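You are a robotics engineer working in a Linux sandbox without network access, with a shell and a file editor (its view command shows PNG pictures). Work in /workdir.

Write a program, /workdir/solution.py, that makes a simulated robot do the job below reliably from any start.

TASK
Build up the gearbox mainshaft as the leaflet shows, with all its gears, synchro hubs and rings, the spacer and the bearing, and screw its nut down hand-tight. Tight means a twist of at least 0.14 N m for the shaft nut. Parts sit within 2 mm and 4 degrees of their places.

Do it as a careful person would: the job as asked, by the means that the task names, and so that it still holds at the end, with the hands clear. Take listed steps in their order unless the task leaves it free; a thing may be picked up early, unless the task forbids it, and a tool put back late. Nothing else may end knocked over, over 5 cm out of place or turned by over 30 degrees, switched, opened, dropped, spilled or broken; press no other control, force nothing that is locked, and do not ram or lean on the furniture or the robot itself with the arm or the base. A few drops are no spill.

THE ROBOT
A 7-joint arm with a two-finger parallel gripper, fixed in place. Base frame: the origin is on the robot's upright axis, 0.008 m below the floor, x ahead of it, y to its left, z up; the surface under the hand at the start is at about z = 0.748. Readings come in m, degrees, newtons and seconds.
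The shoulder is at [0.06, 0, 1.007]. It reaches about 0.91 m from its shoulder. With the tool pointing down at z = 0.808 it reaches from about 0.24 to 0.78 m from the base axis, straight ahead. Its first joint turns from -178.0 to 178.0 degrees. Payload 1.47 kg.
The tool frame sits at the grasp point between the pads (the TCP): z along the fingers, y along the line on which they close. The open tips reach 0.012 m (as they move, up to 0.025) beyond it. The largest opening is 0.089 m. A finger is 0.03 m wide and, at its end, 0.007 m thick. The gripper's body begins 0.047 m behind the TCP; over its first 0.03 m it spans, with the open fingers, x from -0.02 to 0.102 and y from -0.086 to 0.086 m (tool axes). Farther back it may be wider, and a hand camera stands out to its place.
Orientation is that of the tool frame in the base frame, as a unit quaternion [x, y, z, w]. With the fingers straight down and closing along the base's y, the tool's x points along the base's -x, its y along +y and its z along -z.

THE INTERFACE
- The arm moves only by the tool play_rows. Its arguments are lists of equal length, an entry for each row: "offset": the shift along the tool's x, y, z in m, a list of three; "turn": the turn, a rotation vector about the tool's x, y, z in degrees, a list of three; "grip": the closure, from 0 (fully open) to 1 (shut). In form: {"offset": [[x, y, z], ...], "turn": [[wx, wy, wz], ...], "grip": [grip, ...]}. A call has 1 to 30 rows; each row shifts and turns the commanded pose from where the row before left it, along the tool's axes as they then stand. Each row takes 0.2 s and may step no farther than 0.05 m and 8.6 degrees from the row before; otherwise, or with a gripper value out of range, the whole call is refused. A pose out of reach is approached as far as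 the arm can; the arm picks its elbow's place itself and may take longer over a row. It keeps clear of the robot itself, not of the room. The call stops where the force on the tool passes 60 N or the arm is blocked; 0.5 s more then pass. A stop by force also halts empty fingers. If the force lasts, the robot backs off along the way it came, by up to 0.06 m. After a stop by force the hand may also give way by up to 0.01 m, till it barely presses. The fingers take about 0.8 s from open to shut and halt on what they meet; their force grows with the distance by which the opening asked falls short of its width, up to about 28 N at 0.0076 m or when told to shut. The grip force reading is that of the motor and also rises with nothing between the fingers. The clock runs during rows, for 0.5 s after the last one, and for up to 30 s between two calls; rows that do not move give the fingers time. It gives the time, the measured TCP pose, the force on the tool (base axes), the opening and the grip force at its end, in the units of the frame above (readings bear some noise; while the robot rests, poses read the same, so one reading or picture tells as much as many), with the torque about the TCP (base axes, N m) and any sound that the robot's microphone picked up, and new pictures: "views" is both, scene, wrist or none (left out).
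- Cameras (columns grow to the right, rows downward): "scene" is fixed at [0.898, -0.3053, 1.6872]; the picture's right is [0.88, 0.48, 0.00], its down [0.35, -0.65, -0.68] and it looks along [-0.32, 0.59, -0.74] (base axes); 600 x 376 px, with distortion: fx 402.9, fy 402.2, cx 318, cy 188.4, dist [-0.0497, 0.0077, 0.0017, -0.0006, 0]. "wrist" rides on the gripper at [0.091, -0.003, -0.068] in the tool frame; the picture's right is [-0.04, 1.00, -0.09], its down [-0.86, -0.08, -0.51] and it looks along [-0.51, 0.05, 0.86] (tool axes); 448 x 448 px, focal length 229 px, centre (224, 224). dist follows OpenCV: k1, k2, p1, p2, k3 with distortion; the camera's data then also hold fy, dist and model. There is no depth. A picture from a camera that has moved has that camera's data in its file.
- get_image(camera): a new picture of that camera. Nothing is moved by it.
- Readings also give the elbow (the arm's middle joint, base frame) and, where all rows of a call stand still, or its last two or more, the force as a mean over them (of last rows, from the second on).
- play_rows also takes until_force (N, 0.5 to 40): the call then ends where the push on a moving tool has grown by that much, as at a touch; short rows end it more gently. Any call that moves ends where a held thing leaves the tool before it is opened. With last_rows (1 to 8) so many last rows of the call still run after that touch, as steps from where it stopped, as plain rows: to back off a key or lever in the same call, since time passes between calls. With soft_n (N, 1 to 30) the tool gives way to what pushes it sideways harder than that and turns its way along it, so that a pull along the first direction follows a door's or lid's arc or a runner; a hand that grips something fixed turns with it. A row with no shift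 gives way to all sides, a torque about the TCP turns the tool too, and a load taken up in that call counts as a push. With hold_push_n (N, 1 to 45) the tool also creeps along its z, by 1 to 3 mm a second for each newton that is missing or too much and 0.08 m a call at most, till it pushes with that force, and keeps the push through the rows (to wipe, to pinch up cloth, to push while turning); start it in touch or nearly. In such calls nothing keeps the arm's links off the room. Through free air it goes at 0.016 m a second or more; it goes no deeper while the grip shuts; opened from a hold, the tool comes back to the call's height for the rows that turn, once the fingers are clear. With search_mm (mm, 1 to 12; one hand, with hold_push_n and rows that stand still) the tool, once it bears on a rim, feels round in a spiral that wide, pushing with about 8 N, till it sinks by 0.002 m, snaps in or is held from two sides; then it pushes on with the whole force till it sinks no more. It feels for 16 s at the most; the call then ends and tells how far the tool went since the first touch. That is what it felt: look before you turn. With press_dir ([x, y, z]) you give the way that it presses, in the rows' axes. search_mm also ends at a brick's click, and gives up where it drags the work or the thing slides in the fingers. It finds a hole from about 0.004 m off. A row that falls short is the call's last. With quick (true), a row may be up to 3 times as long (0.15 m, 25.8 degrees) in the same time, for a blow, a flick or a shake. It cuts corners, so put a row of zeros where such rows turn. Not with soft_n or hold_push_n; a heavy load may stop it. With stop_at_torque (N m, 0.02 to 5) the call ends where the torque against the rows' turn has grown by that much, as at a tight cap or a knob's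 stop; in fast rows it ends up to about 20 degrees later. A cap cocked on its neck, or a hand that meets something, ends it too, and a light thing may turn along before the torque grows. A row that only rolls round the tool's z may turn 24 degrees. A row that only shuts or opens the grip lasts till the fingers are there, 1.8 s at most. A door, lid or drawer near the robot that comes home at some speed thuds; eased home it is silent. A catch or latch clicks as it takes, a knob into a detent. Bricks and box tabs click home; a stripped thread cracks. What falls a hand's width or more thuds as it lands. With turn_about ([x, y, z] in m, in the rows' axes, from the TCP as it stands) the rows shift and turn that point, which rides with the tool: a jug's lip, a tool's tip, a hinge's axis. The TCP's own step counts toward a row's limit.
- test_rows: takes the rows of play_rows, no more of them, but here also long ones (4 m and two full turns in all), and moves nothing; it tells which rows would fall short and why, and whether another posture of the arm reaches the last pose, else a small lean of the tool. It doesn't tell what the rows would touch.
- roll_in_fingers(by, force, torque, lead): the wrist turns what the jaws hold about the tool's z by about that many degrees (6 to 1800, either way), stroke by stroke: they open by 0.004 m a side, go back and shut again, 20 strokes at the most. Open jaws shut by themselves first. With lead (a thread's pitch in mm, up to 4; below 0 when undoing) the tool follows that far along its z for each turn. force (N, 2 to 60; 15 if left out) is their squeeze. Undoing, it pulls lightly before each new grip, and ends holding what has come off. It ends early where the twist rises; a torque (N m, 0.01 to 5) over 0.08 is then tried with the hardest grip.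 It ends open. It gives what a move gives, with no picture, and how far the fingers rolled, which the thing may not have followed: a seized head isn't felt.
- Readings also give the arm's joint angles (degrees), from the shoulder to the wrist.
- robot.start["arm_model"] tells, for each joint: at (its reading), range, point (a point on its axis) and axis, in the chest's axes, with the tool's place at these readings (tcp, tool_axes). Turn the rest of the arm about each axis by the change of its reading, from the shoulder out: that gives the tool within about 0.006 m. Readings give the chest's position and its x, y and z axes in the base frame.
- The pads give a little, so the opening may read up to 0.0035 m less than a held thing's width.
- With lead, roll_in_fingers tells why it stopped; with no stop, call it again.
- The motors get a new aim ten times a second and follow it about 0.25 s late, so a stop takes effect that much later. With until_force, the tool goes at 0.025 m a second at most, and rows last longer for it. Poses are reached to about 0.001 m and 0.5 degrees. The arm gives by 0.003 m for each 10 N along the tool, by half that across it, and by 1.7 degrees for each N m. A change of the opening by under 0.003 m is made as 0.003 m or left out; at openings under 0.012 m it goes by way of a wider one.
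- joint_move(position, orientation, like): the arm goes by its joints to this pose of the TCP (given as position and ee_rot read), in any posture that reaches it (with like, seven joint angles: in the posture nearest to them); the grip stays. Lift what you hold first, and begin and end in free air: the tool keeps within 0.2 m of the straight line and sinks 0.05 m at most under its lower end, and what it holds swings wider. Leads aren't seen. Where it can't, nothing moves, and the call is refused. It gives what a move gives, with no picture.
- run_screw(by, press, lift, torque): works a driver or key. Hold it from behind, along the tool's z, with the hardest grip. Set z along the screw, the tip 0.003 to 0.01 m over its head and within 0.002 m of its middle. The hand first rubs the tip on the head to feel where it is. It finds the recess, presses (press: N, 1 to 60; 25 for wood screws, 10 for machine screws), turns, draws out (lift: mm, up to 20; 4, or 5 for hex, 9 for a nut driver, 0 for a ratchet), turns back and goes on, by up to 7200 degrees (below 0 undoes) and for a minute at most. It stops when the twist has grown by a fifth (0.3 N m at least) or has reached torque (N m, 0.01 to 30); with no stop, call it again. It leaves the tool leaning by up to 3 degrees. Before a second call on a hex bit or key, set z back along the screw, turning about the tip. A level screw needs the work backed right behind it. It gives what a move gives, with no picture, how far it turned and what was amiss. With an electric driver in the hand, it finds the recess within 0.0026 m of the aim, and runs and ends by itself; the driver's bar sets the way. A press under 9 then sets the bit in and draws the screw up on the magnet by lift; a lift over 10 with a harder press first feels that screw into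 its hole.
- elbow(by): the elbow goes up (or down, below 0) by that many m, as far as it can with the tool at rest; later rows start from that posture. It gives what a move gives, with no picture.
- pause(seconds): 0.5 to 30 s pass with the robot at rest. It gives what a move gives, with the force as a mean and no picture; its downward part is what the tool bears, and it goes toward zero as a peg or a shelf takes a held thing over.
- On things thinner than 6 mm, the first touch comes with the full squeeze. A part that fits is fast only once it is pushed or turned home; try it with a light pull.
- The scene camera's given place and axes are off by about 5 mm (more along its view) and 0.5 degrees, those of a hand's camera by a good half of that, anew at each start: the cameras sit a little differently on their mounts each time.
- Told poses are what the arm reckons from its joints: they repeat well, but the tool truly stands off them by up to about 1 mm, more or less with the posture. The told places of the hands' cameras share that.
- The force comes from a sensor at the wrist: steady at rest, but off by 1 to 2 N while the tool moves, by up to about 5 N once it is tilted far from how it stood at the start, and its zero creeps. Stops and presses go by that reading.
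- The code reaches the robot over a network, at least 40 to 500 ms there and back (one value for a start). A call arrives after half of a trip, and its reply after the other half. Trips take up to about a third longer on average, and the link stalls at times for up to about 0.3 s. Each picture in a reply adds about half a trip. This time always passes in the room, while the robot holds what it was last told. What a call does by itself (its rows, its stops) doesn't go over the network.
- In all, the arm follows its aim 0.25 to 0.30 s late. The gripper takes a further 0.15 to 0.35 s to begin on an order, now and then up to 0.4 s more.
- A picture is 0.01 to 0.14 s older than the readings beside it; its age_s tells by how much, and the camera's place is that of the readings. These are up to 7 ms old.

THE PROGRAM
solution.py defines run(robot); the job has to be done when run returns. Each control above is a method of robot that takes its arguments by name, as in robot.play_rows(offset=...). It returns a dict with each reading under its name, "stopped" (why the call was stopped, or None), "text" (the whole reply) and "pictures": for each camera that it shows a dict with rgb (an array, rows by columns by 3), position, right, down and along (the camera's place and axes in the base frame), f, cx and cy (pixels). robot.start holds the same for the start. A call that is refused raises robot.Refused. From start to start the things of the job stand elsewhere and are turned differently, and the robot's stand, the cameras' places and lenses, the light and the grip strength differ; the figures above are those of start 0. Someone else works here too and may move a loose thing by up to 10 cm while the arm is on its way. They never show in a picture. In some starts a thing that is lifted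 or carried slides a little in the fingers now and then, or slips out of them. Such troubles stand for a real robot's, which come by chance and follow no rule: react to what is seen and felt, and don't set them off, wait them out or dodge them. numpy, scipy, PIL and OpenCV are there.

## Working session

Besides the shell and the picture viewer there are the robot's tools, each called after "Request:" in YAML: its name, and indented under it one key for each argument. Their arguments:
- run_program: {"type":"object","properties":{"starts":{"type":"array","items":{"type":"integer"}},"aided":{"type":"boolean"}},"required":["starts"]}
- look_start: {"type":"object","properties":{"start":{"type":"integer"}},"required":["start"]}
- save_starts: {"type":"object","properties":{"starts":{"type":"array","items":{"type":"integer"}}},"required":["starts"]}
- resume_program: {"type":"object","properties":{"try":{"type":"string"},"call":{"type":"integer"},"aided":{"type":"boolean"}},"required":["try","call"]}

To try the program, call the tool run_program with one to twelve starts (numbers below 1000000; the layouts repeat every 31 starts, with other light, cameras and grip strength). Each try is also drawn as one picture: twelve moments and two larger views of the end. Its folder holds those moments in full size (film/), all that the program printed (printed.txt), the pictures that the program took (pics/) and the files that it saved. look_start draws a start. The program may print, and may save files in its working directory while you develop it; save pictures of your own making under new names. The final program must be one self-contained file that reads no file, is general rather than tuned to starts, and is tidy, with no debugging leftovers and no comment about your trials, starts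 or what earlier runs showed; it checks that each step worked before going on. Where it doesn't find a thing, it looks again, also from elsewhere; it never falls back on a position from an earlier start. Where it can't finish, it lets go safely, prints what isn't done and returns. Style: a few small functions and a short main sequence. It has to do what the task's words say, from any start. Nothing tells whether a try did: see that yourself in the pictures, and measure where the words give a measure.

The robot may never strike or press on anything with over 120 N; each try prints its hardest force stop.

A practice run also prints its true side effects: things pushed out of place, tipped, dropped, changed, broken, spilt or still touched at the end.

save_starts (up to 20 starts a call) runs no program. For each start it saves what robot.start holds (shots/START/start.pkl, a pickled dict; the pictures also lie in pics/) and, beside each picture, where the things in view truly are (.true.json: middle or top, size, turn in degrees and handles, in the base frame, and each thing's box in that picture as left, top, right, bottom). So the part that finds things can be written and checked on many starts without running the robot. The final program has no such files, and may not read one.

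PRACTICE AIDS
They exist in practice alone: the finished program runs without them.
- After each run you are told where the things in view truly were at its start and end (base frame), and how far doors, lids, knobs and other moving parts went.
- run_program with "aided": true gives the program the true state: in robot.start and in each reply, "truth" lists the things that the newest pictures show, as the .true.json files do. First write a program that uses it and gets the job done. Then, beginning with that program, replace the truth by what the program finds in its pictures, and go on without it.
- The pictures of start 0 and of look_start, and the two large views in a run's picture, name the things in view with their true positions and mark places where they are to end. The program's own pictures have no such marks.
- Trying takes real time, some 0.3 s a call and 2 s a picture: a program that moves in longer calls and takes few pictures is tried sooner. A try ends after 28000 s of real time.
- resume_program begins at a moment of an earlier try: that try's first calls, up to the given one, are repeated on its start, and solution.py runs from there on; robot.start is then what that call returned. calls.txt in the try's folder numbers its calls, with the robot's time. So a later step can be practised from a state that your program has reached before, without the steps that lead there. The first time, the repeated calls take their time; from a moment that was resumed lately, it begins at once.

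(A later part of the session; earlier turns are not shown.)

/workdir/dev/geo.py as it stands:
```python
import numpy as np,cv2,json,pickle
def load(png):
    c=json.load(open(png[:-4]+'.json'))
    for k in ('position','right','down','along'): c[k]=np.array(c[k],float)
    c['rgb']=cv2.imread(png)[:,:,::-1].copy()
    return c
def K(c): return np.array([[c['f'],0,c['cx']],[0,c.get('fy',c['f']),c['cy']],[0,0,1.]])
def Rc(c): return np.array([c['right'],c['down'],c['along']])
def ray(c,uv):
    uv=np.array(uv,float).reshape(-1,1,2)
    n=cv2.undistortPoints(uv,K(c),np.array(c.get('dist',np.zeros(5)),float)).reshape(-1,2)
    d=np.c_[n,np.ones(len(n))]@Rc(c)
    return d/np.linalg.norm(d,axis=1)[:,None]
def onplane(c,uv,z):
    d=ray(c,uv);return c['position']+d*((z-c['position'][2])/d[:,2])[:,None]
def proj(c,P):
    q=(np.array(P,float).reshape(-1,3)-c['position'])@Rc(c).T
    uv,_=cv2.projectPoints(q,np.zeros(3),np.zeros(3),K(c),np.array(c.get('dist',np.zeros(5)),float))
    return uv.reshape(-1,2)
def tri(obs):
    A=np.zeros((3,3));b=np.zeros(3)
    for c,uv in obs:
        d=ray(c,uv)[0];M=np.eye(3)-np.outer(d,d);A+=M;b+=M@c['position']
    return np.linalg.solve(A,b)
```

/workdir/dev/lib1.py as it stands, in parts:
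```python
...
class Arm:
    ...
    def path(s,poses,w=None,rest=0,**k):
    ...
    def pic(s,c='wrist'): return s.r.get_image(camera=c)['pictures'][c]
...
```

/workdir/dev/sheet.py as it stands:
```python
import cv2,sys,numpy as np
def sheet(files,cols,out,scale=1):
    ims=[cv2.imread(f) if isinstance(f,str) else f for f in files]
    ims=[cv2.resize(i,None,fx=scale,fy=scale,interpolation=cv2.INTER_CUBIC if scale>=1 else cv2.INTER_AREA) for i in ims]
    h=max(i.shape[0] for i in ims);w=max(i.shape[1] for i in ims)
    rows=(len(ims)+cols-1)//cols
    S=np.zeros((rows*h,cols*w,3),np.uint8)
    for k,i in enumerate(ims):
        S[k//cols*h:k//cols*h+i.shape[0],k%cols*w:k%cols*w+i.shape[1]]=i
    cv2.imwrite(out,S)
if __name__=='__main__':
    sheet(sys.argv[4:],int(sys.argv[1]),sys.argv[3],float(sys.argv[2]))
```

View /workdir/dev/s1.png

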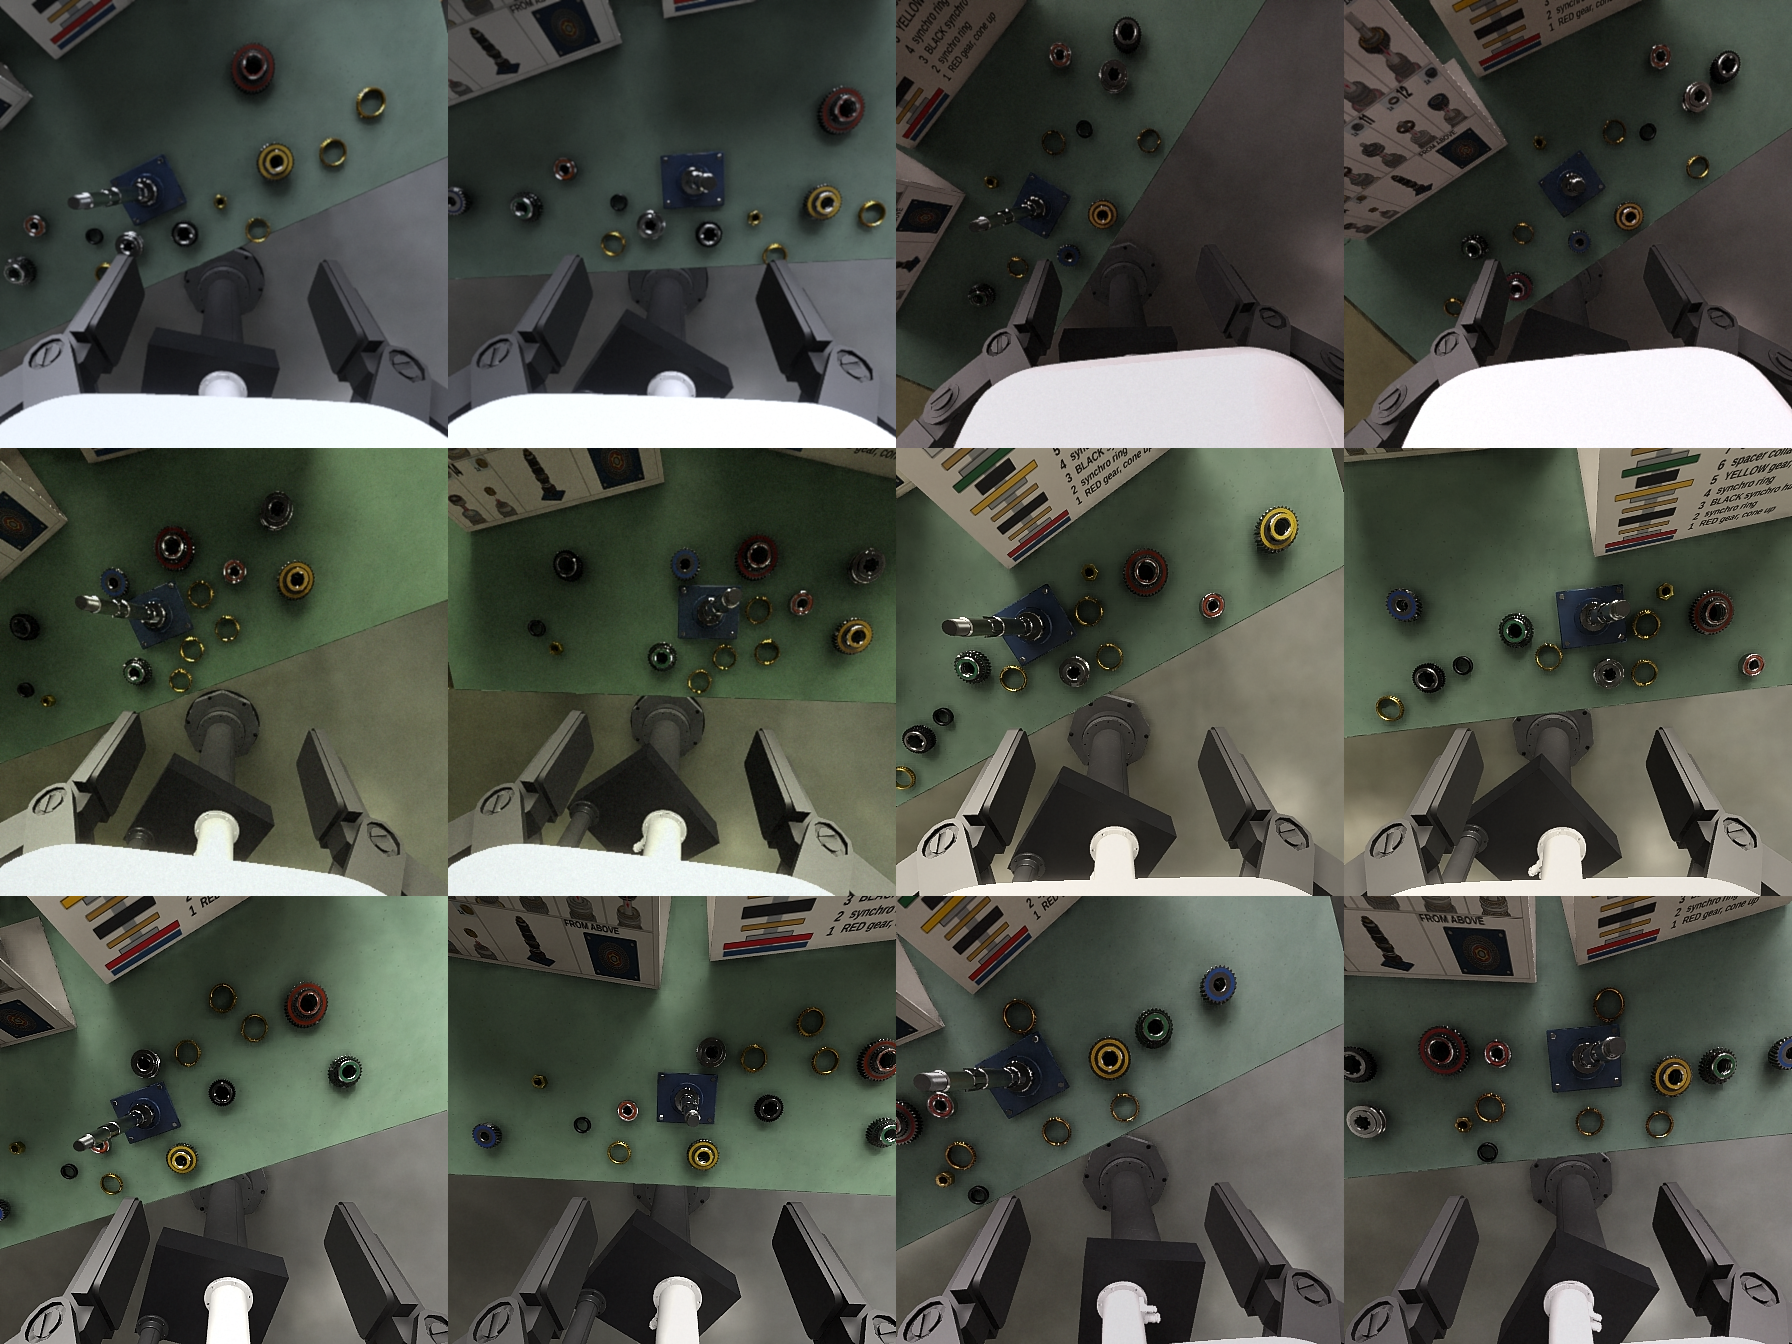

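```bash
cd /workdir; cat > dev/v1.py <<'E'
import sys,glob,json;sys.path.insert(0,'dev')
import numpy as np,cv2
from geo import load
from sheet import sheet
def truth(s):
    th={}
    for k in (s%31,s%31+31):
      for c in ('scene','wrist'):
        for t in json.load(open(f'shots/{k}/pics/000_{c}.true.json'))['things']: th[(t['name'],tuple(t['centre']))]=t
    return [t for t in th.values() if t['size'][2]<.1]
def project(pic,P):
    q=(P-pic['position'])@np.array([pic['right'],pic['down'],pic['along']]).T
    return (q[...,:2]/np.maximum(q[...,2:],1e-6)*pic['f']+[pic['cx']-.5,pic['cy']-.5]).astype(np.float32)
def sample(pic,img,P):
    uv=project(pic,P);return cv2.remap(img,uv[...,0],uv[...,1],cv2.INTER_LINEAR,borderMode=cv2.BORDER_REPLICATE)
if __name__=='__main__':
  out=[]
  for s in (3,7,9,11,8,10):
    f=sorted(glob.glob(f'runs/009_start{s}/pics/*wrist.png'))[2];p=load(f)
    L=np.log(cv2.GaussianBlur(p['rgb'].astype(np.float32),(0,0),1.)+5)
    C=np.dstack([L[...,1]-(L[...,0]+L[...,2])/2,(L[...,2]-L[...,0])])[:300]
    c=C.reshape(-1,2);m=np.median(c[c[:,0]>np.percentile(c[:,0],60)],0);print(s,m)
    D=C-m
    vis=lambda x:cv2.applyColorMap(np.clip(128+x*320,0,255).astype(np.uint8),cv2.COLORMAP_JET)
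    out+=[vis(D[...,0]),vis(D[...,1])]
  sheet(out,4,'dev/s1.png')
E
python3 dev/v1.py
```

```text
3 [0.12391174 0.08674037]
7 [ 0.14009857 -0.0132618 ]
9 [ 0.31773555 -0.13648546]
11 [ 0.19532561 -0.0786972 ]
8 [ 0.20596313 -0.04632509]
10 [ 0.12198913 -0.00240636]
```

View /workdir/dev/s1.png

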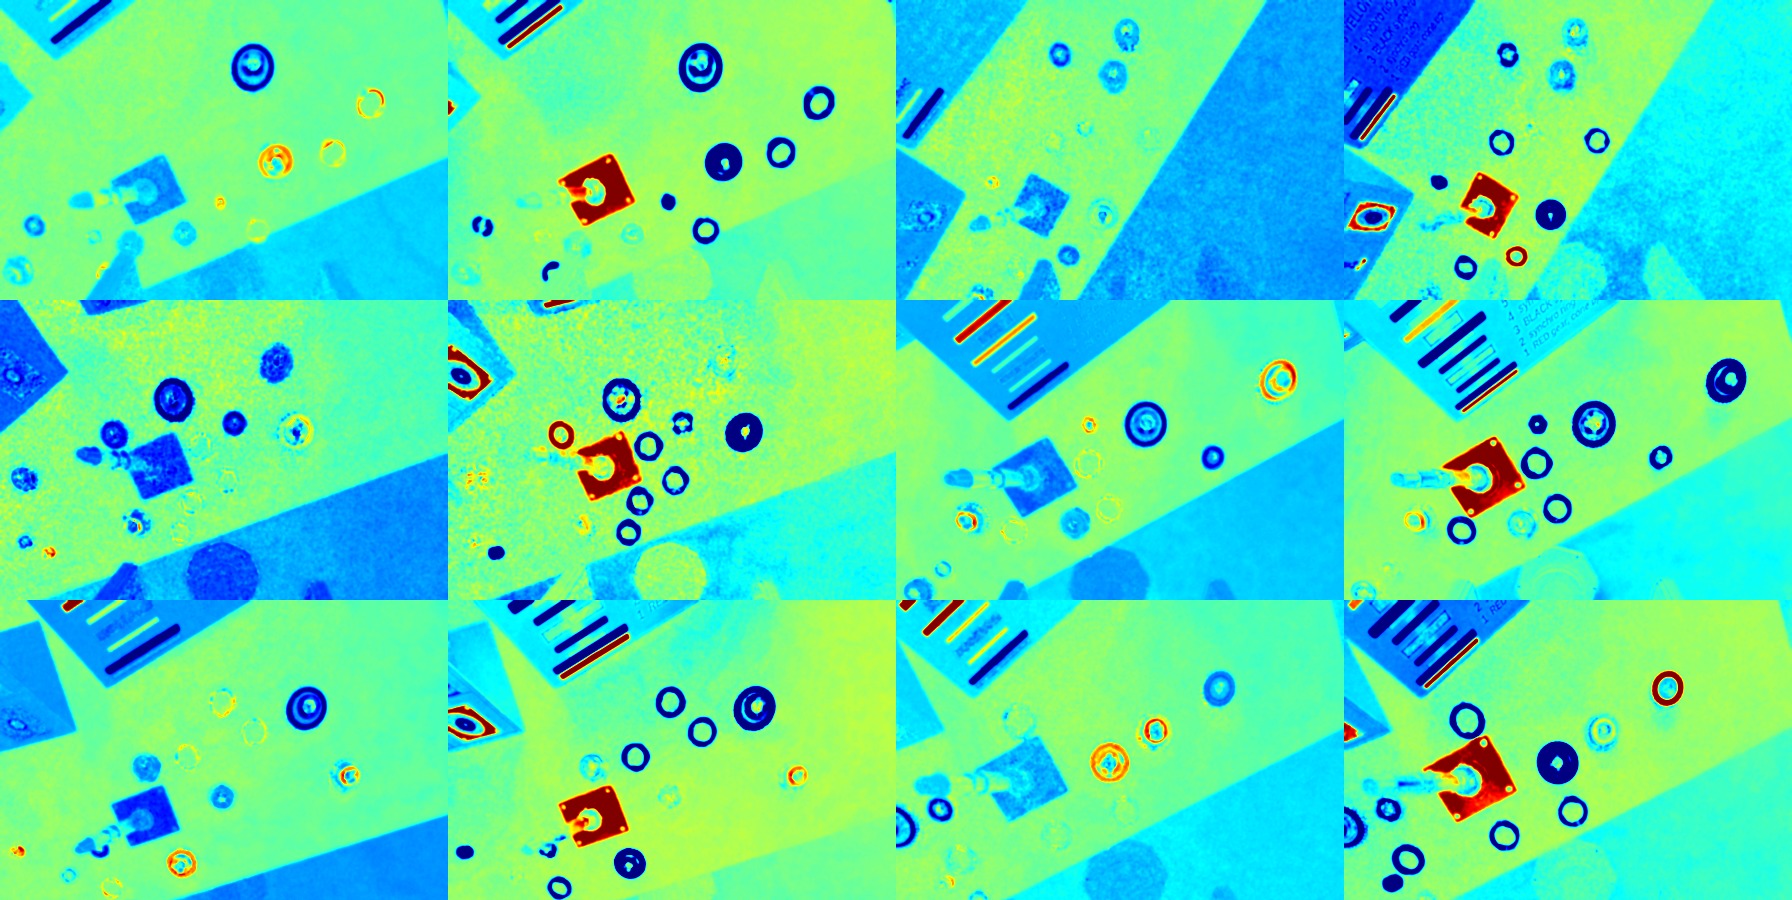

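```bash
cd /workdir; cat > dev/v2.py <<'E'
from v1 import *
from scipy import ndimage
def tones(pic,blur=.7):
    r,g,b=np.log(cv2.GaussianBlur(pic['rgb'].astype(np.float32),(0,0),blur)+5).transpose(2,0,1)
    return np.dstack([g-(r+b)/2,b-r,(r+g+b)/3])
def grid(c,half,res):
    t=np.arange(-round(half/res),round(half/res)+1)*res
    x,y=np.meshgrid(t,t);return np.dstack([x,y,0*x])+c
def roundness(view,res,bands=((.007,.019),(.012,.024),(.018,.032),(.026,.044))):
    g=cv2.Sobel(view,-1,1,0)/8+1j*cv2.Sobel(view,-1,0,1)/8
    e=(g**2).sum(2)/((abs(g)**2).sum(2)+.05**2)
    k=grid(0,.045,res);k=k[...,0]+1j*k[...,1];r=abs(k)+1e-9
    out=[]
    for lo,hi in bands:
        w=((r>lo)&(r<hi))/r;w=w/w.sum()*(k/r)**2
        out.append(cv2.filter2D(e.real,-1,w.real)+cv2.filter2D(e.imag,-1,w.imag))
    return np.max(out,0)
def ringmean(m,lo,hi,res):
    r=np.linalg.norm(grid(0,hi,res),axis=2);k=((r>=lo)&(r<=hi))*1.
    return cv2.filter2D(m.astype(np.float32),-1,k/k.sum(),borderType=cv2.BORDER_CONSTANT)
def analyse(p,z=.748,res=.002):
    G=grid(np.r_[p['position'][:2],z+.012],.36,res)
    V=sample(p,tones(p),G);uv=project(p,G)
    ok=((uv>2)&(uv<445)).all(2)
    S=cv2.GaussianBlur(V,(0,0),1.5)
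    c=S[ok];m=np.median(c[c[:,0]>np.percentile(c[:,0],75)],0)
    mat=ok&(S[...,0]>m[0]-.04-.2*abs(m[0]))&(abs(S[...,1]-m[1])<.25)
    blue=ok&(S[...,1]-m[1]>.2)
    ps=ringmean(blue,.03,.06,res)*ringmean(mat,.09,.12,res)
    i=np.unravel_index(ps.argmax(),ps.shape)
    R=roundness(V,res)*ok
    around=ringmean(mat,.045,.06,res)
    pk=(R==ndimage.maximum_filter(R,17))&(R>.12)&(around>.35)
    return G,V,mat,G[i],ps.max(),[(G[y,x],R[y,x]) for y,x in zip(*np.nonzero(pk))]
if __name__=='__main__':
  out=[]
  for s in (3,7,9,11,8,10):
    T=truth(s);best=np.zeros(len(T));err=best.copy();near=best+9
    for f in sorted(glob.glob(f'runs/009_start{s}/pics/*wrist.png'))[1:]:
        p=load(f);G,V,mat,pl,sc,c=analyse(p)
        false=[]
        for P,r in c:
            d=[np.hypot(*(P-t['centre'])[:2]) for t in T];j=np.argmin(d)
            if d[j]<.025:
                best[j]=max(best[j],r);n=np.hypot(*(P-p['position'])[:2])
                if n<near[j]: near[j]=n;err[j]=d[j]
            else: false.append((round(float(r),2),round(float(np.hypot(*(P-pl)[:2])),2)))
        print(s,pl[:2].round(3),'%.2f'%sc,sorted(false)[::-1][:4])
    print('  best',best.round(2),'err',(err*1000).round())
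    out.append(mat.astype(np.uint8)[...,None].repeat(3,2)*255)
  sheet(out,3,'dev/s1.png')
E
python3 dev/v2.py
```

```text
3 [0.574 0.191] 0.23 [(0.38, 0.03), (0.25, 0.21), (0.15, 0.56), (0.15, 0.23)]
3 [0.548 0.26 ] 0.80 [(0.52, 0.17), (0.36, 0.11), (0.34, 0.14), (0.33, 0.05)]
3 [0.546 0.26 ] 0.81 [(0.41, 0.03), (0.29, 0.07), (0.29, 0.06), (0.28, 0.25)]
3 [0.543 0.263] 0.74 [(0.44, 0.48), (0.33, 0.54), (0.31, 0.08), (0.31, 0.05)]
3 [0.529 0.281] 0.24 [(0.43, 0.12), (0.38, 0.51), (0.37, 0.07), (0.22, 0.06)]
  best [0.81 0.73 0.71 0.76 0.77 0.76 0.62 0.7  0.64 0.78 0.84 0.65 0.72] err [ 7.  5.  4. 10.  2.  7. 11.  7.  3.  6.  4.  6.  3.]
7 [0.571 0.14 ] 0.14 [(0.37, 0.35), (0.34, 0.02), (0.27, 0.39), (0.17, 0.13)]
7 [0.562 0.225] 0.78 [(0.43, 0.14), (0.36, 0.26), (0.26, 0.07), (0.26, 0.07)]
7 [0.563 0.229] 0.87 [(0.31, 0.28), (0.24, 0.43), (0.24, 0.27), (0.24, 0.24)]
7 [0.559 0.234] 0.73 [(0.37, 0.43), (0.31, 0.07), (0.3, 0.19), (0.29, 0.2)]
7 [0.544 0.256] 0.30 [(0.41, 0.39), (0.37, 0.39), (0.32, 0.51), (0.3, 0.55)]
  best [0.75 0.74 0.75 0.6  0.78 0.71 0.65 0.66 0.67 0.82 0.64 0.67 0.65 0.57
 0.73 0.  ] err [3. 9. 3. 1. 4. 7. 7. 3. 6. 4. 9. 6. 9. 6. 9. 0.]
9 [0.532 0.344] 0.21 [(0.36, 0.01), (0.33, 0.15), (0.31, 0.16), (0.22, 0.57)]
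9 [0.503 0.413] 0.63 [(0.45, 0.17), (0.32, 0.14), (0.28, 0.06), (0.27, 0.07)]
9 [0.499 0.416] 0.66 [(0.43, 0.06), (0.33, 0.07), (0.28, 0.05), (0.24, 0.29)]
9 [0.494 0.42 ] 0.61 [(0.39, 0.46), (0.33, 0.07), (0.32, 0.52), (0.27, 0.28)]
9 [0.356 0.742] 0.01 [(0.37, 0.18), (0.36, 0.34), (0.23, 0.47), (0.19, 0.2)]
  best [0.75 0.67 0.66 0.71 0.76 0.62 0.65 0.72 0.56 0.63 0.79 0.61 0.69] err [1. 7. 4. 4. 7. 4. 3. 1. 2. 6. 5. 3. 4.]
11 [0.477 0.399] 0.27 [(0.33, 0.47), (0.3, 0.06), (0.29, 0.18), (0.26, 0.1)]
11 [0.468 0.419] 0.72 [(0.54, 0.16), (0.32, 0.07), (0.31, 0.13), (0.28, 0.47)]
11 [0.472 0.414] 0.69 [(0.31, 0.07), (0.31, 0.05), (0.3, 0.21), (0.29, 0.08)]
11 [0.467 0.416] 0.66 [(0.3, 0.07), (0.29, 0.15), (0.26, 0.07), (0.25, 0.19)]
11 [0.222 0.684] 0.11 [(0.21, 0.39), (0.19, 0.34), (0.17, 0.2), (0.17, 0.17)]
  best [0.83 0.72 0.76 0.75 0.81 0.76 0.8  0.73 0.64 0.72 0.81 0.73 0.79] err [7. 2. 3. 2. 5. 2. 4. 2. 4. 4. 3. 3. 4.]
8 [0.489 0.282] 0.21 [(0.31, 0.06), (0.28, 0.15), (0.23, 0.06), (0.21, 0.33)]
8 [0.49  0.296] 0.69 [(0.54, 0.17), (0.38, 0.06), (0.3, 0.07), (0.28, 0.08)]
8 [0.49  0.293] 0.68 [(0.29, 0.41), (0.29, 0.04), (0.27, 0.07), (0.27, 0.06)]
8 [0.496 0.298] 0.67 [(0.3, 0.06), (0.3, 0.06), (0.29, 0.05), (0.28, 0.1)]
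8 [0.452 0.343] 0.28 [(0.33, 0.03), (0.22, 0.17), (0.2, 0.6), (0.19, 0.16)]
  best [0.81 0.74 0.77 0.77 0.82 0.71 0.76 0.77 0.58 0.75 0.85 0.76 0.7 ] err [ 5.  7.  6.  8. 13.  5.  6.  6.  8.  5.  7.  8.  5.]
10 [ 0.221 -0.575] 0.21 [(0.33, 0.3), (0.31, 0.05), (0.25, 0.15), (0.23, 0.06)]
10 [ 0.306 -0.537] 0.77 [(0.38, 0.08), (0.34, 0.08), (0.32, 0.18), (0.3, 0.15)]
10 [ 0.303 -0.54 ] 0.75 [(0.33, 0.07), (0.32, 0.07), (0.3, 0.05), (0.29, 0.07)]
10 [ 0.307 -0.538] 0.71 [(0.33, 0.07), (0.31, 0.07), (0.3, 0.14), (0.26, 0.05)]
10 [ 0.309 -0.467] 0.17 [(0.32, 0.02), (0.21, 0.17), (0.19, 0.59), (0.19, 0.15)]
  best [0.82 0.79 0.74 0.78 0.86 0.7  0.77 0.75 0.6  0.74 0.84 0.78 0.75] err [4. 4. 4. 3. 5. 4. 4. 2. 5. 4. 6. 3. 4.]
```

```bash
cd /workdir; mkdir -p src; cat > src/a_head.py <<'E'
"""Build up the gearbox mainshaft as its leaflet shows, and tighten the nut.

The hand's camera finds the stand and the parts; the heights and the shaft's axis are felt.
The shaft is longer than the fingers, so a part is held by the fingers' corners with the hand
leaning, and is led down to its seat that way.

A pose is [x, y, z, heading, lean]: the TCP, the direction in which the camera stands out, and
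how far the wrist leans to that side (degrees). The jaws always close along a level line.
"""
from collections import namedtuple

import cv2
import numpy as np
from scipy import ndimage, optimize
from scipy.spatial.transform import Rotation

MM = 0.001
UP = np.array([0.0, 0.0, 1.0])
SHOULDER = np.array([0.06, 0.0, 0.0])
OPEN = 0.089            # the jaws' largest opening
BENCH_GUESS = 0.748     # the bench's height until it has been felt
TRAVEL = 0.36           # height over the bench at which the hand clears the shaft and the boards
CARRY_LEAN = 42.0       # the hand's body passes the shaft, and the camera stays off the bench
LOOK_LEAN = -30.0       # the camera looks straight down
LOOK_HEIGHT = 0.175
TOUCH = 4.0             # N

# The drawing, in mm at nominal size; the shaft's felt height gives the true scale.
SHAFT_HEIGHT = 231.5
# seat: the height of its underside on the shaft. hold, hold_at: the diameter that the jaws take,
# and the height of their corners over its underside.
Part = namedtuple("Part", "name radius height hold hold_at")
RED = Part("red gear", 42, 26, 44, 19)
YELLOW = Part("yellow gear", 37, 34, 74, 12)
GREEN = Part("green gear", 33.5, 25, 67, 2)
BLUE = Part("blue gear", 29.5, 25, 59, 12)
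BLACK = Part("black hub", 30, 22, 60, 4)
SILVER = Part("silver hub", 30, 22, 60, 4)
RING = Part("synchro ring", 27.5, 10, 55, 1)
SPACER = Part("spacer collar", 19, 10, 38, 1)
BEARING = Part("ball bearing", 23.5, 14, 47, 2)
NUT = Part("shaft nut", 15.5, 14, 27, 3)
PARTS = [RED, YELLOW, GREEN, BLUE, BLACK, SILVER, RING, SPACER, BEARING, NUT]
# The leaflet's order, with the height of each part's underside over the bench.
STACK = [(RED, 36), (RING, 55), (BLACK, 62), (RING, 80), (YELLOW, 84), (SPACER, 118), (GREEN, 128),
         (RING, 146), (SILVER, 153), (RING, 171), (BLUE, 175), (BEARING, 200), (NUT, 214)]


class Trouble(Exception):
    """A step did not work."""


E
cat > src/b_arm.py <<'E'
# ---------------------------------------------------------------- poses and the arm

def level(heading):
    return np.array([np.cos(np.radians(heading)), np.sin(np.radians(heading)), 0.0])


def bearing(point):
    """The direction from the shoulder to a point."""
    return np.degrees(np.arctan2(point[1] - SHOULDER[1], point[0] - SHOULDER[0]))


def apart(a, b):
    """Distance as seen from above."""
    return np.linalg.norm(np.asarray(a)[..., :2] - np.asarray(b)[..., :2], axis=-1)


def axes(pose):
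    """The tool's axes, as columns."""
    out, lean = level(pose[3]), np.radians(pose[4])
    return np.column_stack([np.cos(lean) * out - np.sin(lean) * UP, level(pose[3] - 90),
                            -np.sin(lean) * out - np.cos(lean) * UP])


def shifted(pose, by):
    return pose + np.r_[by, 0, 0]


def tip_length(width):
    """How far the fingers reach beyond the TCP at an opening."""
    return np.interp(width, [0, 0.027, 0.049, 0.067, 0.08, OPEN], [24.4, 25.1, 22.7, 19.6, 15.7, 12.4]) * MM


def corners_at(point, heading, lean, width):
    """The pose that has the fingers' lowest corners on either side of a point."""
    pose = np.r_[point, heading, lean]
    return shifted(pose, -axes(pose) @ [0.015 * np.sign(lean), 0, tip_length(width)])


def between(poses, step, turn):
    """Evenly spaced poses along a route, without its first."""
    out = []
    for a, b in zip(poses, poses[1:]):
        count = max(1, np.linalg.norm((b - a)[:3]) / step, np.linalg.norm((b - a)[3:]) / turn)
        out += list(np.linspace(a, b, int(np.ceil(count)) + 1)[1:])
    return out


class Arm:
    """The robot, with the pose and the opening that it was last told."""

    def __init__(self, robot):
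        self.robot, self.width = robot, OPEN
        self.model = {key: np.array(value, float) for key, value in robot.start["arm_model"].items()}
        self.chest = np.array(robot.start["chest position"])
        self.pose = np.zeros(5)
        self.adopt(robot.start)
        self.camera = self.rot.T @ (robot.start["pictures"]["wrist"]["position"] - self.position)

    def read(self, reply):
        self.reply, self.position = reply, np.array(reply["position"])
        self.joints, self.opening = np.array(reply["joint angles"], float), reply["gripper_width"]

    def adopt(self, reply):
        """Go on from the measured pose, after a move that ended somewhere of its own."""
        self.read(reply)
        self.rot = Rotation.from_quat(reply["ee_rot"]).as_matrix()
        heading = np.degrees(np.arctan2(self.rot[0, 1], -self.rot[1, 1]))
        heading = self.pose[3] + (heading - self.pose[3] + 180) % 360 - 180
        self.pose = np.r_[self.position, heading, np.degrees(np.arctan2(-self.rot[2, 0], -self.rot[2, 2]))]

    def swing(self, pose, joints):
        """Go to a pose by the joints, high over the bench."""
        reply = self.robot.joint_move(position=pose[:3].tolist(), like=list(map(float, joints)),
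                                      orientation=Rotation.from_matrix(axes(pose)).as_quat().tolist())
        self.pose, self.rot = pose, axes(pose)
        self.read(reply)
        if reply["stopped"]:
            self.adopt(reply)
            raise Trouble(reply["stopped"])

    def play(self, poses, **options):
        """Pass through poses, a row for each. Gives why it stopped, or None."""
        for first in range(0, len(poses), 30):
            rows = [self.pose] + poses[first:first + 30]
            rots = [self.rot] + [axes(pose) for pose in rows[1:]]
            self.read(self.robot.play_rows(
                offset=[(rot.T @ (b - a)[:3]).tolist() for rot, a, b in zip(rots, rows, rows[1:])],
                turn=[Rotation.from_matrix(a.T @ b).as_rotvec(degrees=True).tolist() for a, b in zip(rots, rots[1:])],
                grip=[float(1 - self.width / OPEN)] * (len(rows) - 1), **options))
            self.pose, self.rot = rows[-1], rots[-1]
            if self.reply["stopped"]:
                return self.reply["stopped"]
            if np.linalg.norm(self.position - self.pose[:3]) > 0.008:
                return "the arm fell short of its aim"
        return None

    def move(self, *route, step=0.04, turn=7.5):
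        why = self.play(between([self.pose, *route], step, turn))
        if why:
            self.adopt(self.reply)
            raise Trouble(why)

    def settle(self, pose):
        """Go to a pose in free air, and correct what the arm misses it by."""
        self.move(pose, step=0.02)
        for _ in range(2):
            if np.linalg.norm(self.position - pose[:3]) > 0.5 * MM:
                self.pose = np.r_[self.position, pose[3:]]
                self.move(pose)

    def feel(self, by, force=TOUCH, step=0.003):
        """Shift in a straight line until something is touched. Gives whether something was."""
        start, way = self.pose, by / np.linalg.norm(by)
        why = self.play(between([start, shifted(start, by)], step, 1), until_force=force)
        if why:
            self.pose = shifted(start, way * (way @ (self.position - start[:3])))
        return why is not None

    def jaws(self, width):
        self.width = min(width, OPEN)
        self.play([self.pose] * 2)

    def corner_height(self):
        return self.position[2] - corners_at(np.zeros(3), *self.pose[3:], self.opening)[2]

    def picture(self):
        return self.robot.get_image(camera="wrist")["pictures"]["wrist"]

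    def links(self, joints):
        """The TCP, the tool's axes, and a point on each joint's axis with its direction."""
        model = self.model
        turns = Rotation.from_rotvec(model["axis"] * (joints - model["at"])[:, None], degrees=True).as_matrix()
        rot, origin, points, directions = np.eye(3), self.chest, [], []
        for turn, point, axis in zip(turns, model["point"], model["axis"]):
            points.append(origin + rot @ point)
            directions.append(rot @ axis)
            origin, rot = origin + rot @ (point - turn @ point), rot @ turn
        return origin + rot @ model["tcp"], rot @ model["tool_axes"].T, np.array(points), np.array(directions)

    def solve(self, joints, pose, ease=np.ones(7)):
        """The joint angles near these that give a pose, or None. ease weights each joint's share."""
        goal = axes(pose)
        for _ in range(25):
            tcp, rot, points, directions = self.links(joints)
            miss = np.r_[pose[:3] - tcp, Rotation.from_matrix(goal @ rot.T).as_rotvec()]
            if np.abs(miss).max() < 1e-3:
                low, high = self.model["range"].T
                return joints if np.all((low + 4 < joints) & (joints < high - 4)) and 32 < joints[3] < 155 else None
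            jacobian = np.vstack([np.cross(directions, tcp - points).T, directions.T]) * ease
            change = ease * np.degrees(jacobian.T @ np.linalg.solve(jacobian @ jacobian.T + 1e-4 * np.eye(6), miss))
            joints = joints + change * min(1, 20 / np.abs(change).max())
        return None


E
cat > src/c_plan.py <<'E'
# ---------------------------------------------------------------- keeping clear of things

Thing = namedtuple("Thing", "place part turn")
Approach = namedtuple("Approach", "route first_joints last_joints room")


class Bench:
    """What is known of the bench."""

    def __init__(self):
        self.z = BENCH_GUESS
        self.unit = 1.1 * MM              # true length of a mm of the drawing; generous until felt
        self.shaft = None                 # the foot of the shaft's axis
        self.things = []                  # loose things; part is None where it isn't known
        self.fence = np.empty((0, 3))     # the mat's far border, where the boards stand
        self.free = np.empty((0, 3))      # places well inside the mat
        self.squint = 0j                  # the camera's error in a close look, at heading 0

    def on_shaft(self, height):
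        return np.r_[self.shaft[:2], self.z + height * self.unit]

    def forget(self, place):
        self.things = [thing for thing in self.things if apart(thing.place, place) > 0.025]

    def obstacles(self, but=None):
        """Upright cylinders (x, y, radius, top), without the thing at a place."""
        sized = [(self.shaft, 14, SHAFT_HEIGHT), (self.shaft, 43, self.built), (self.shaft, 62, 12)]
        sized += [(thing.place, *((thing.part.radius, thing.part.height) if thing.part else (40, 34)))
                  for thing in self.things if but is None or apart(thing.place, but) > 0.025]
        sized += [(place, 0, 300) for place in self.fence]
        return np.array([[*place[:2], radius * self.unit, self.z + top * self.unit] for place, radius, top in sized])

    built = 36                            # the height of the stack on the shaft


def spheres(arm, joints, pose, width):
    """Middles and radii of balls that cover the hand, its camera and the forearm."""
    tip, half = tip_length(width), width / 2
    side = [(x, half + 0.004, tip - back, 0.005) for x in (-0.011, 0, 0.011) for back in (0.004, 0.014, 0.026)]
    side += [(0, half + 0.012, tip - 0.05, 0.02), (0, 0.6 * half + 0.034, -0.065, 0.026), (0, 0.022, -0.068, 0.024)]
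    hand = np.array(side + [(x, -y, z, r) for x, y, z, r in side]
                    + [(0, 0, -back, 0.06) for back in (0.11, 0.16, 0.21, 0.25)]
                    + [(*(arm.camera + share * np.array([-0.05, 0, -0.07])), 0.018) for share in (0.1, 0.4, 0.7)])
    points, directions = arm.links(joints)[2:]
    forearm = points[5] - np.outer([0, 0.06, 0.12, 0.18, 0.24, 0.3], directions[4])
    return np.vstack([pose[:3] + hand[:, :3] @ axes(pose).T, forearm]), np.r_[hand[:, 3], [0.075] * len(forearm)]


def rehearse(arm, joints, route, width, obstacles):
    """The joint angles at a route's end and the least room on the way, or (None, -1)."""
    room = 1.0
    for pose in [route[0]] + between(route, 0.025, 8):
        before, joints = joints, arm.solve(joints, pose)
        if joints is None or np.abs(joints - before).max() > 25:
            return None, -1
        middles, radii = spheres(arm, joints, pose, width)
        beside = np.maximum(apart(middles[:, None], obstacles) - obstacles[:, 2], 0)
        over = np.maximum(middles[:, 2:] - obstacles[:, 3], 0)
        room = min(room, (np.hypot(beside, over) - radii[:, None]).min())
        if room < 0:
            return None, -1
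    return joints, room


def plan_approach(arm, bench, pose, width, but=None):
    """A clear way down to a pose from travelling height, or None."""
    outward = bearing(pose)
    aside = pose[3] - outward
    joints = np.array([outward, 30, 0, 100, -pose[4] * np.sin(np.radians(aside)), 55, -aside])
    joints = arm.solve(joints, pose, ease=np.array([1, 1, 0.2, 1, 1, 1, 1]))
    if joints is None:
        return None
    for inward in (0, 0.08, 0.18):
        high = shifted(pose, (bench.z + TRAVEL - pose[2]) * UP - inward * level(outward))
        route = [high, shifted(pose, 0.05 * UP), pose]
        first_joints, room = rehearse(arm, joints, route[::-1], width, bench.obstacles(but))
        if room > 0:
            return Approach(route, first_joints, joints, room)
    return None


def comfort(approach):
    """How good an approach is: roomy, with the elbow half bent and the wrist not straight."""
    joints = approach.last_joints
    return (min(approach.room, 0.012) / 0.004 - ((joints[3] - 95) / 60) ** 2 - (joints[6] / 175) ** 2
            - max(0, 1 - abs(joints[5]) / 30))


def rise(arm, bench):
    """Take the hand straight up, and to travelling height as far out as the arm reaches."""
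    start = arm.pose
    if start[2] > bench.z + TRAVEL - 0.02:
        return
    for inward in (0, 0.08, 0.18):
        high = shifted(start, (bench.z + TRAVEL - start[2]) * UP - inward * level(bearing(start)))
        if arm.solve(arm.joints, high) is not None:
            break
    arm.move(shifted(start, min(0.05, high[2] - start[2]) * UP), high)


def come_down(arm, bench, approach, width):
    """Bring the hand to just over an approach's end."""
    rise(arm, bench)
    arm.swing(approach.route[0], approach.first_joints)
    arm.width = min(width, OPEN)
    arm.move(approach.route[1])


E
cat > src/d_see.py <<'E'
# ---------------------------------------------------------------- pictures

def tones(picture):
    """Greenness, blueness and lightness of each pixel, as logarithms, so that light cancels out."""
    r, g, b = np.log(cv2.GaussianBlur(picture["rgb"].astype(np.float32), (0, 0), 0.7) + 5).transpose(2, 0, 1)
    return np.dstack([g - (r + b) / 2, b - r, (r + g + b) / 3])


def sample(picture, image, points):
    """What an image of a picture's size holds at an array of points in the room."""
    local = (points - picture["position"]) @ np.array([picture["right"], picture["down"], picture["along"]]).T
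    pixels = picture["f"] * local[..., :2] / np.maximum(local[..., 2:], 1e-3) + [picture["cx"], picture["cy"]]
    return cv2.remap(image, (pixels - 0.5).astype(np.float32), None, cv2.INTER_LINEAR)


def grid(middle, half, cell):
    """A level square of points."""
    steps = np.arange(-round(half / cell), round(half / cell) + 1) * cell
    x, y = np.meshgrid(steps, steps)
    return middle + np.dstack([x, y, 0 * x])


CELL = 2 * MM
TopView = namedtuple("TopView", "points tones seen mat")


def top_view(picture, middle, half):
    """A picture as a map of the bench, its colours taken against those of the green mat."""
    points = grid(middle, half, CELL)
    view = sample(picture, tones(picture), points)
    seen = sample(picture, np.ones(picture["rgb"].shape[:2], np.float32), points) > 0.99
    seen = ndimage.binary_erosion(seen & (apart(points, picture["position"]) < 0.42), iterations=4)
    smooth = cv2.GaussianBlur(view, (0, 0), 1.5)
    colours = smooth[seen]
    green = np.median(colours[colours[:, 0] >= np.percentile(colours[:, 0], 80)], axis=0)
    mat = seen & (smooth[..., 0] > 0.8 * green[0] - 0.04) & (np.abs(smooth[..., 1] - green[1]) < 0.25)
    return TopView(points, view - green, seen, mat)


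def ring_mean(mask, inner, outer):
    radius = apart(grid(0, outer, CELL), [0, 0])
    ring = (inner <= radius) & (radius <= outer)
    return cv2.filter2D(mask.astype(np.float32), -1, ring / ring.sum(), borderType=cv2.BORDER_CONSTANT)


def find_plate(view):
    """The likeliest middle of the stand's blue plate: how sure it is (0 to 1), and where."""
    blue = view.seen & (cv2.GaussianBlur(view.tones[..., 1], (0, 0), 1.5) > 0.2)
    score = ring_mean(blue, 0.03, 0.06) * ring_mean(view.mat, 0.09, 0.12)
    middle = view.points.reshape(-1, 3)[score.argmax()]
    pieces, _ = ndimage.label(ndimage.binary_opening(blue, iterations=3))
    plate = np.isin(pieces, pieces[(apart(view.points, middle) < 0.05) & (pieces > 0)])
    if not plate.any():
        return 0.0, middle
    return score.max(), np.r_[cv2.minAreaRect(view.points[plate][:, :2].astype(np.float32))[0], middle[2]]


def find_round_things(view):
    """Middles of the things on the mat whose edges run in circles."""
    slope = (cv2.Sobel(view.tones, -1, 1, 0) + 1j * cv2.Sobel(view.tones, -1, 0, 1)) / 8
    edges = view.seen * (slope ** 2).sum(2) / ((np.abs(slope) ** 2).sum(2) + 0.05 ** 2)
    spoke = grid(0, 0.045, CELL) @ [1, 1j, 0] + 1e-9
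    score = 0
    for inner, outer in ((7, 19), (12, 24), (18, 32), (26, 44)):
        weight = ((inner * MM < np.abs(spoke)) & (np.abs(spoke) < outer * MM)) / np.abs(spoke)
        kernel = weight / weight.sum() * (spoke / np.abs(spoke)) ** 2
        score = np.maximum(score, cv2.filter2D(edges.real, -1, kernel.real) + cv2.filter2D(edges.imag, -1, kernel.imag))
    peaks = (score == ndimage.maximum_filter(score, 21)) & (score > 0.42) & (ring_mean(view.mat, 0.045, 0.06) > 0.3)
    return list(view.points[peaks])


def unroll(picture, image, middle, radii):
    """An image along circles round a point: radii by angles by channels."""
    angles = np.linspace(0, 2 * np.pi, 180, endpoint=False)
    spokes = np.column_stack([np.cos(angles), np.sin(angles), 0 * angles])
    return sample(picture, image, middle + radii[:, None, None] * spokes)


def centre(picture, guess):
    """The point near a guess round which the circles in a picture are sharpest."""
    image, radii = tones(picture), np.arange(6, 34, 0.5) * MM

    def blur(shift):
        slope = np.diff(unroll(picture, image, guess + np.r_[shift, 0] * MM, radii), axis=0)
        return -(slope.mean(1) ** 2).sum()

    start = min(grid(0, 3, 1)[..., :2].reshape(-1, 2), key=blur)
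    corners = start + np.array([[0, 0], [0.5, 0], [0, 0.5]])
    best = optimize.minimize(blur, start, method="Nelder-Mead", options={"initial_simplex": corners, "xatol": 0.02})
    return guess + np.r_[best.x, 0] * MM


E
cat > src/e_find.py <<'E'
# ---------------------------------------------------------------- finding things

def overview(arm, bench, heading, reach=0.5):
    """A picture of the bench from high up."""
    rise(arm, bench)
    place = SHOULDER + reach * level(heading) + (bench.z + TRAVEL + 0.015) * UP
    arm.swing(np.r_[place, heading, -20], [heading, 0, 0, 80, 0, 60, 0])
    if arm.width < OPEN:
        arm.jaws(OPEN)
    return arm.picture()


def view_under(picture, height):
    return top_view(picture, np.r_[picture["position"][:2], height], 0.36)


def find_stand(arm, bench):
    """Look along the bench, from where the hand is outward, until the stand is right below."""
    start = bearing(arm.position)
    for heading in sorted(range(-100, 101, 25), key=lambda heading: abs(heading - start)):
        sure, place = find_plate(view_under(overview(arm, bench, heading), bench.z))
        if sure > 0.3:
            picture = overview(arm, bench, bearing(place), np.clip(apart(place, SHOULDER) - 0.06, 0.35, 0.58))
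            sure, bench.shaft = find_plate(view_under(picture, bench.z))
            if sure > 0.35:
                return
    raise Trouble("the shaft's stand is not to be seen")


def map_bench(bench, pictures):
    """Note the mat's free places and far border. Gives the places of the round things on it."""
    middle = np.r_[bench.shaft[:2], bench.z]
    views = [top_view(picture, middle, 0.75) for picture in pictures]
    points = views[0].points
    pieces, _ = ndimage.label(ndimage.binary_opening(np.any([view.mat for view in views], axis=0), iterations=3))
    mat = np.isin(pieces, pieces[(apart(points, middle) < 0.12) & (pieces > 0)])
    bench.free = points[::10, ::10][ndimage.distance_transform_edt(mat)[::10, ::10] * CELL > 0.065]
    inside = points[mat]
    inside = inside[np.argsort(-apart(inside, SHOULDER))]
    fence = inside[np.unique(np.round(bearing(inside.T) / 1.5), return_index=True)[1]]
    bench.fence = fence[apart(fence, middle) > 0.12]
    sights = [(apart(place, picture["position"]), np.r_[place[:2], bench.z]) for picture in pictures
              for place in find_round_things(view_under(picture, bench.z + 0.012))]
    places = []
    for _, place in sorted(sights, key=lambda sight: sight[0]):
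        cell = np.unravel_index(apart(points, place).argmin(), mat.shape)
        bare = any(view.mat[cell[0] - 9:cell[0] + 10, cell[1] - 9:cell[1] + 10].all()
                   and view.tones[cell[0] - 9:cell[0] + 10, cell[1] - 9:cell[1] + 10, 2].std() < 0.08 for view in views)
        if not bare and apart(place, middle) > 0.04 and all(apart(place, other) > 0.03 for other in places):
            places.append(place)
    return places


def survey(arm, bench, reach=0.5):
    headings = bearing(bench.shaft) + np.array([-48, -24, 0, 24, 48])
    return [overview(arm, bench, heading, reach) for heading in headings]


def plan_looks(arm, bench, place, asides=(0, 40, -40, 70, -70, 100, -100, 130, -130, 160, -160)):
    """Clear approaches that put the camera right over a place."""
    for aside in asides:
        pose = np.r_[place[:2], bench.z + LOOK_HEIGHT, bearing(place) + aside, LOOK_LEAN]
        pose = shifted(pose, -axes(pose) @ arm.camera + squint_at(bench, pose[3]))
        approach = plan_approach(arm, bench, pose, OPEN)
        if approach and approach.room > 0.008:
            yield approach


def squint_at(bench, heading):
    error = bench.squint * np.exp(1j * np.radians(heading))
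    return np.array([error.real, error.imag, 0])


def look_closely(arm, bench, approach):
    """The thing under the camera at an approach's end, or None."""
    come_down(arm, bench, approach, OPEN)
    arm.move(approach.route[2])
    picture = arm.picture()
    picture = dict(picture, position=picture["position"] - squint_at(bench, arm.pose[3]))
    below = np.r_[picture["position"][:2], bench.z + 0.016]
    places = [place for place in find_round_things(top_view(picture, below, 0.15)) if apart(place, below) < 0.03]
    if not places:
        return None
    place = centre(picture, min(places, key=lambda place: apart(place, below)))
    return recognise(picture, place, bench)


def feel_bench(arm, bench):
    """Touch the bench on a free place near the stand."""
    for place in sorted(bench.free, key=lambda place: apart(place, bench.shaft) + apart(place, SHOULDER))[::5]:
        for aside in (110, -110):
            pose = corners_at(place + 0.02 * UP, bearing(place) + aside, CARRY_LEAN, 0.05)
            approach = plan_approach(arm, bench, shifted(pose, -0.02 * UP), 0.05)
            if approach and approach.room > 0.02:
                come_down(arm, bench, approach, 0.05)
                if not arm.feel(-0.09 * UP):
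                    raise Trouble("the bench is not to be felt")
                bench.z = arm.corner_height()
                return
    raise Trouble("there is no free place on the bench")


def at_shaft(bench, height, side, width):
    """The leaning pose, on the left (1) or right (-1), with the fingers' corners astride the shaft."""
    return corners_at(bench.on_shaft(height), bearing(bench.shaft) + 120 * side, CARRY_LEAN, width)


def go_over_shaft(arm, bench, side, width):
    pose = at_shaft(bench, 0, side, width)
    pose[2] = bench.z + TRAVEL
    rise(arm, bench)
    arm.swing(pose, [bearing(pose) + 15 * side, 0, 0, 100, -45 * side, 65, -95 * side])
    arm.width = width
    arm.move(at_shaft(bench, SHAFT_HEIGHT + 10, side, width))


def feel_axis(arm, bench, side):
    """Touch the shaft with either finger. Gives the direction, and the axis's place along it."""
    go_over_shaft(arm, bench, side, 0.06)
    across, sides = axes(arm.pose)[:, 1], []
    arm.move(shifted(arm.pose, -0.003 * level(arm.pose[3])))
    if arm.feel(-48 * bench.unit * UP, step=0.005):
        raise Trouble("the fingers do not pass the shaft")
    start = arm.pose
    for sign in (1, -1):
        if not arm.feel(0.04 * sign * across):
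            raise Trouble("the shaft is not to be felt")
        sides.append(arm.position @ across)
        arm.move(start)
    bench.shaft = bench.shaft + (np.mean(sides) - bench.shaft @ across) * across
    return across[:2], np.mean(sides)


def feel_shaft(arm, bench):
    """Feel the shaft's height, which gives the scale of all parts, and its axis."""
    rise(arm, bench)
    outward = bearing(bench.shaft)
    arm.swing(np.r_[bench.shaft[:2], bench.z + TRAVEL - 0.04, outward, 0], [outward, 20, 0, 60, 0, 100, 0])
    arm.jaws(0)
    if not arm.feel(-0.1 * UP, step=0.004):
        raise Trouble("the shaft's tip is not to be felt")
    bench.unit = (arm.corner_height() - bench.z) / SHAFT_HEIGHT
    directions, places = zip(*[feel_axis(arm, bench, side) for side in (1, -1)])
    bench.shaft = np.r_[np.linalg.solve(directions, places), bench.z]


E
cat > dev/t_collect.py <<'E'
def recognise(picture, place, bench):
    LOOKS.append((picture,place,bench.z,bench.unit))
    return Thing(place,None,0)
LOOKS=[]
def run(robot):
    import pickle,time
    np.set_printoptions(precision=4,suppress=True,linewidth=200)
    arm,bench=Arm(robot),Bench()
    try:
        find_stand(arm,bench);s0=bench.shaft.copy()
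        pics=survey(arm,bench)
        bench.things=[Thing(p,None,0) for p in map_bench(bench,pics)]
        feel_bench(arm,bench);feel_shaft(arm,bench)
        bench.things=[Thing(p,None,0) for p in map_bench(bench,pics)]
        print('z %.4f unit %.4f'%(bench.z,bench.unit*1000),'shaft',bench.shaft,'seen off',(s0-bench.shaft)[:2],'r %.3f'%apart(bench.shaft,SHOULDER),len(bench.things))
        twice=0
        for t in sorted(bench.things,key=lambda t:bearing(t.place)):
            aps=list(plan_looks(arm,bench,t.place,(90,-90))) if twice<2 else []
            if len(aps)==2: twice+=1
            else: aps=[next(plan_looks(arm,bench,t.place),None)]
            for ap in aps:
                if ap is None: print('no look',t.place);continue
                th=look_closely(arm,bench,ap)
                if th is None: print('nothing',t.place)
                else: LOOKS[-1]+=(arm.pose[3],)
    finally:
        pickle.dump(dict(looks=LOOKS,pics=pics,bench=bench.__dict__|{'things':[t.place for t in bench.things]}),open('data.pkl','wb'))
E
cat src/[a-e]_*.py dev/t_collect.py > solution.py
```

```text
(no output)
```

Request:
run_program:
  starts: [7]

```text
start 7: the program ran to its end; ended at 205 s after 109 calls; force stops 0; side effects: none; picture: runs/012_start7/film.png
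truly, at the start (base frame, m): red ringed gear middle [0.264, 0.266, 0.758], turned 10.0 degrees; synchro ring middle [0.705, 0.188, 0.75], turned -150.0 degrees; black synchro hub middle [0.91, 0.022, 0.756], turned 92.0 degrees; synchro ring middle [0.404, 0.3, 0.75], turned -90.0 degrees; yellow ringed gear middle [0.543, 0.078, 0.762], turned -51.0 degrees; spacer collar middle [0.734, 0.117, 0.75], turned 68.0 degrees; green ringed gear middle [0.327, 0.4, 0.757], turned -115.0 degrees; silver synchro hub middle [0.836, 0.05, 0.756], turned -155.0 degrees; synchro ring middle [0.71, -0.029, 0.75], turned 73.0 degrees; blue ringed gear middle [0.44, 0.164, 0.757], turned -82.0 degrees; ball bearing middle [0.874, 0.16, 0.752], turned 14.0 degrees; shaft nut middle [0.618, 0.336, 0.752], turned 138.0 degrees
truly, at the end (base frame, m): red ringed gear middle [0.264, 0.266, 0.758], turned 10.0 degrees; synchro ring middle [0.705, 0.188, 0.75], turned -150.0 degrees; black synchro hub middle [0.91, 0.022, 0.756], turned 92.0 degrees; synchro ring middle [0.404, 0.3, 0.75], turned -90.0 degrees; yellow ringed gear middle [0.543, 0.078, 0.762], turned -51.0 degrees; spacer collar middle [0.734, 0.117, 0.75], turned 68.0 degrees; green ringed gear middle [0.327, 0.4, 0.757], turned -115.0 degrees; synchro ring middle [0.145, 0.404, 0.75], turned 107.0 degrees; silver synchro hub middle [0.836, 0.05, 0.756], turned -155.0 degrees; synchro ring middle [0.71, -0.029, 0.75], turned 73.0 degrees; blue ringed gear middle [0.44, 0.164, 0.757], turned -82.0 degrees; ball bearing middle [0.874, 0.16, 0.752], turned 14.0 degrees; shaft nut middle [0.618, 0.336, 0.752], turned 138.0 degrees; leaflet middle [0.477, 0.609, 0.881], turned -37.0 degrees
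z 0.7455 unit 0.9757 shaft [0.5603 0.2333 0.7455] seen off [-0.0001 -0.0036] r 0.552 13
no look [0.9054 0.0192 0.7455]
```

```bash
cd /workdir; python3 - <<'E'
import re
s=open('src/e_find.py').read()
s=s.replace('''    for aside in asides:
        pose = np.r_[place[:2], bench.z + LOOK_HEIGHT, bearing(place) + aside, LOOK_LEAN]
''','''    for aside, lean in [(aside, LOOK_LEAN) for aside in asides] + [(asides[0], LOOK_LEAN - 15)]:
        pose = np.r_[place[:2], bench.z + LOOK_HEIGHT, bearing(place) + aside, lean]
''')
open('src/e_find.py','w').write(s)
s=open('src/b_arm.py').read().replace('32 < joints[3]','29 < joints[3]');open('src/b_arm.py','w').write(s)
s=open('dev/t_collect.py').read().replace("if len(aps)==2: twice+=1","if len(aps)==3: twice+=1;aps=aps[:2]");open('dev/t_collect.py','w').write(s)
E
cat src/[a-e]_*.py dev/t_collect.py > solution.py
```

```text
(no output)
```

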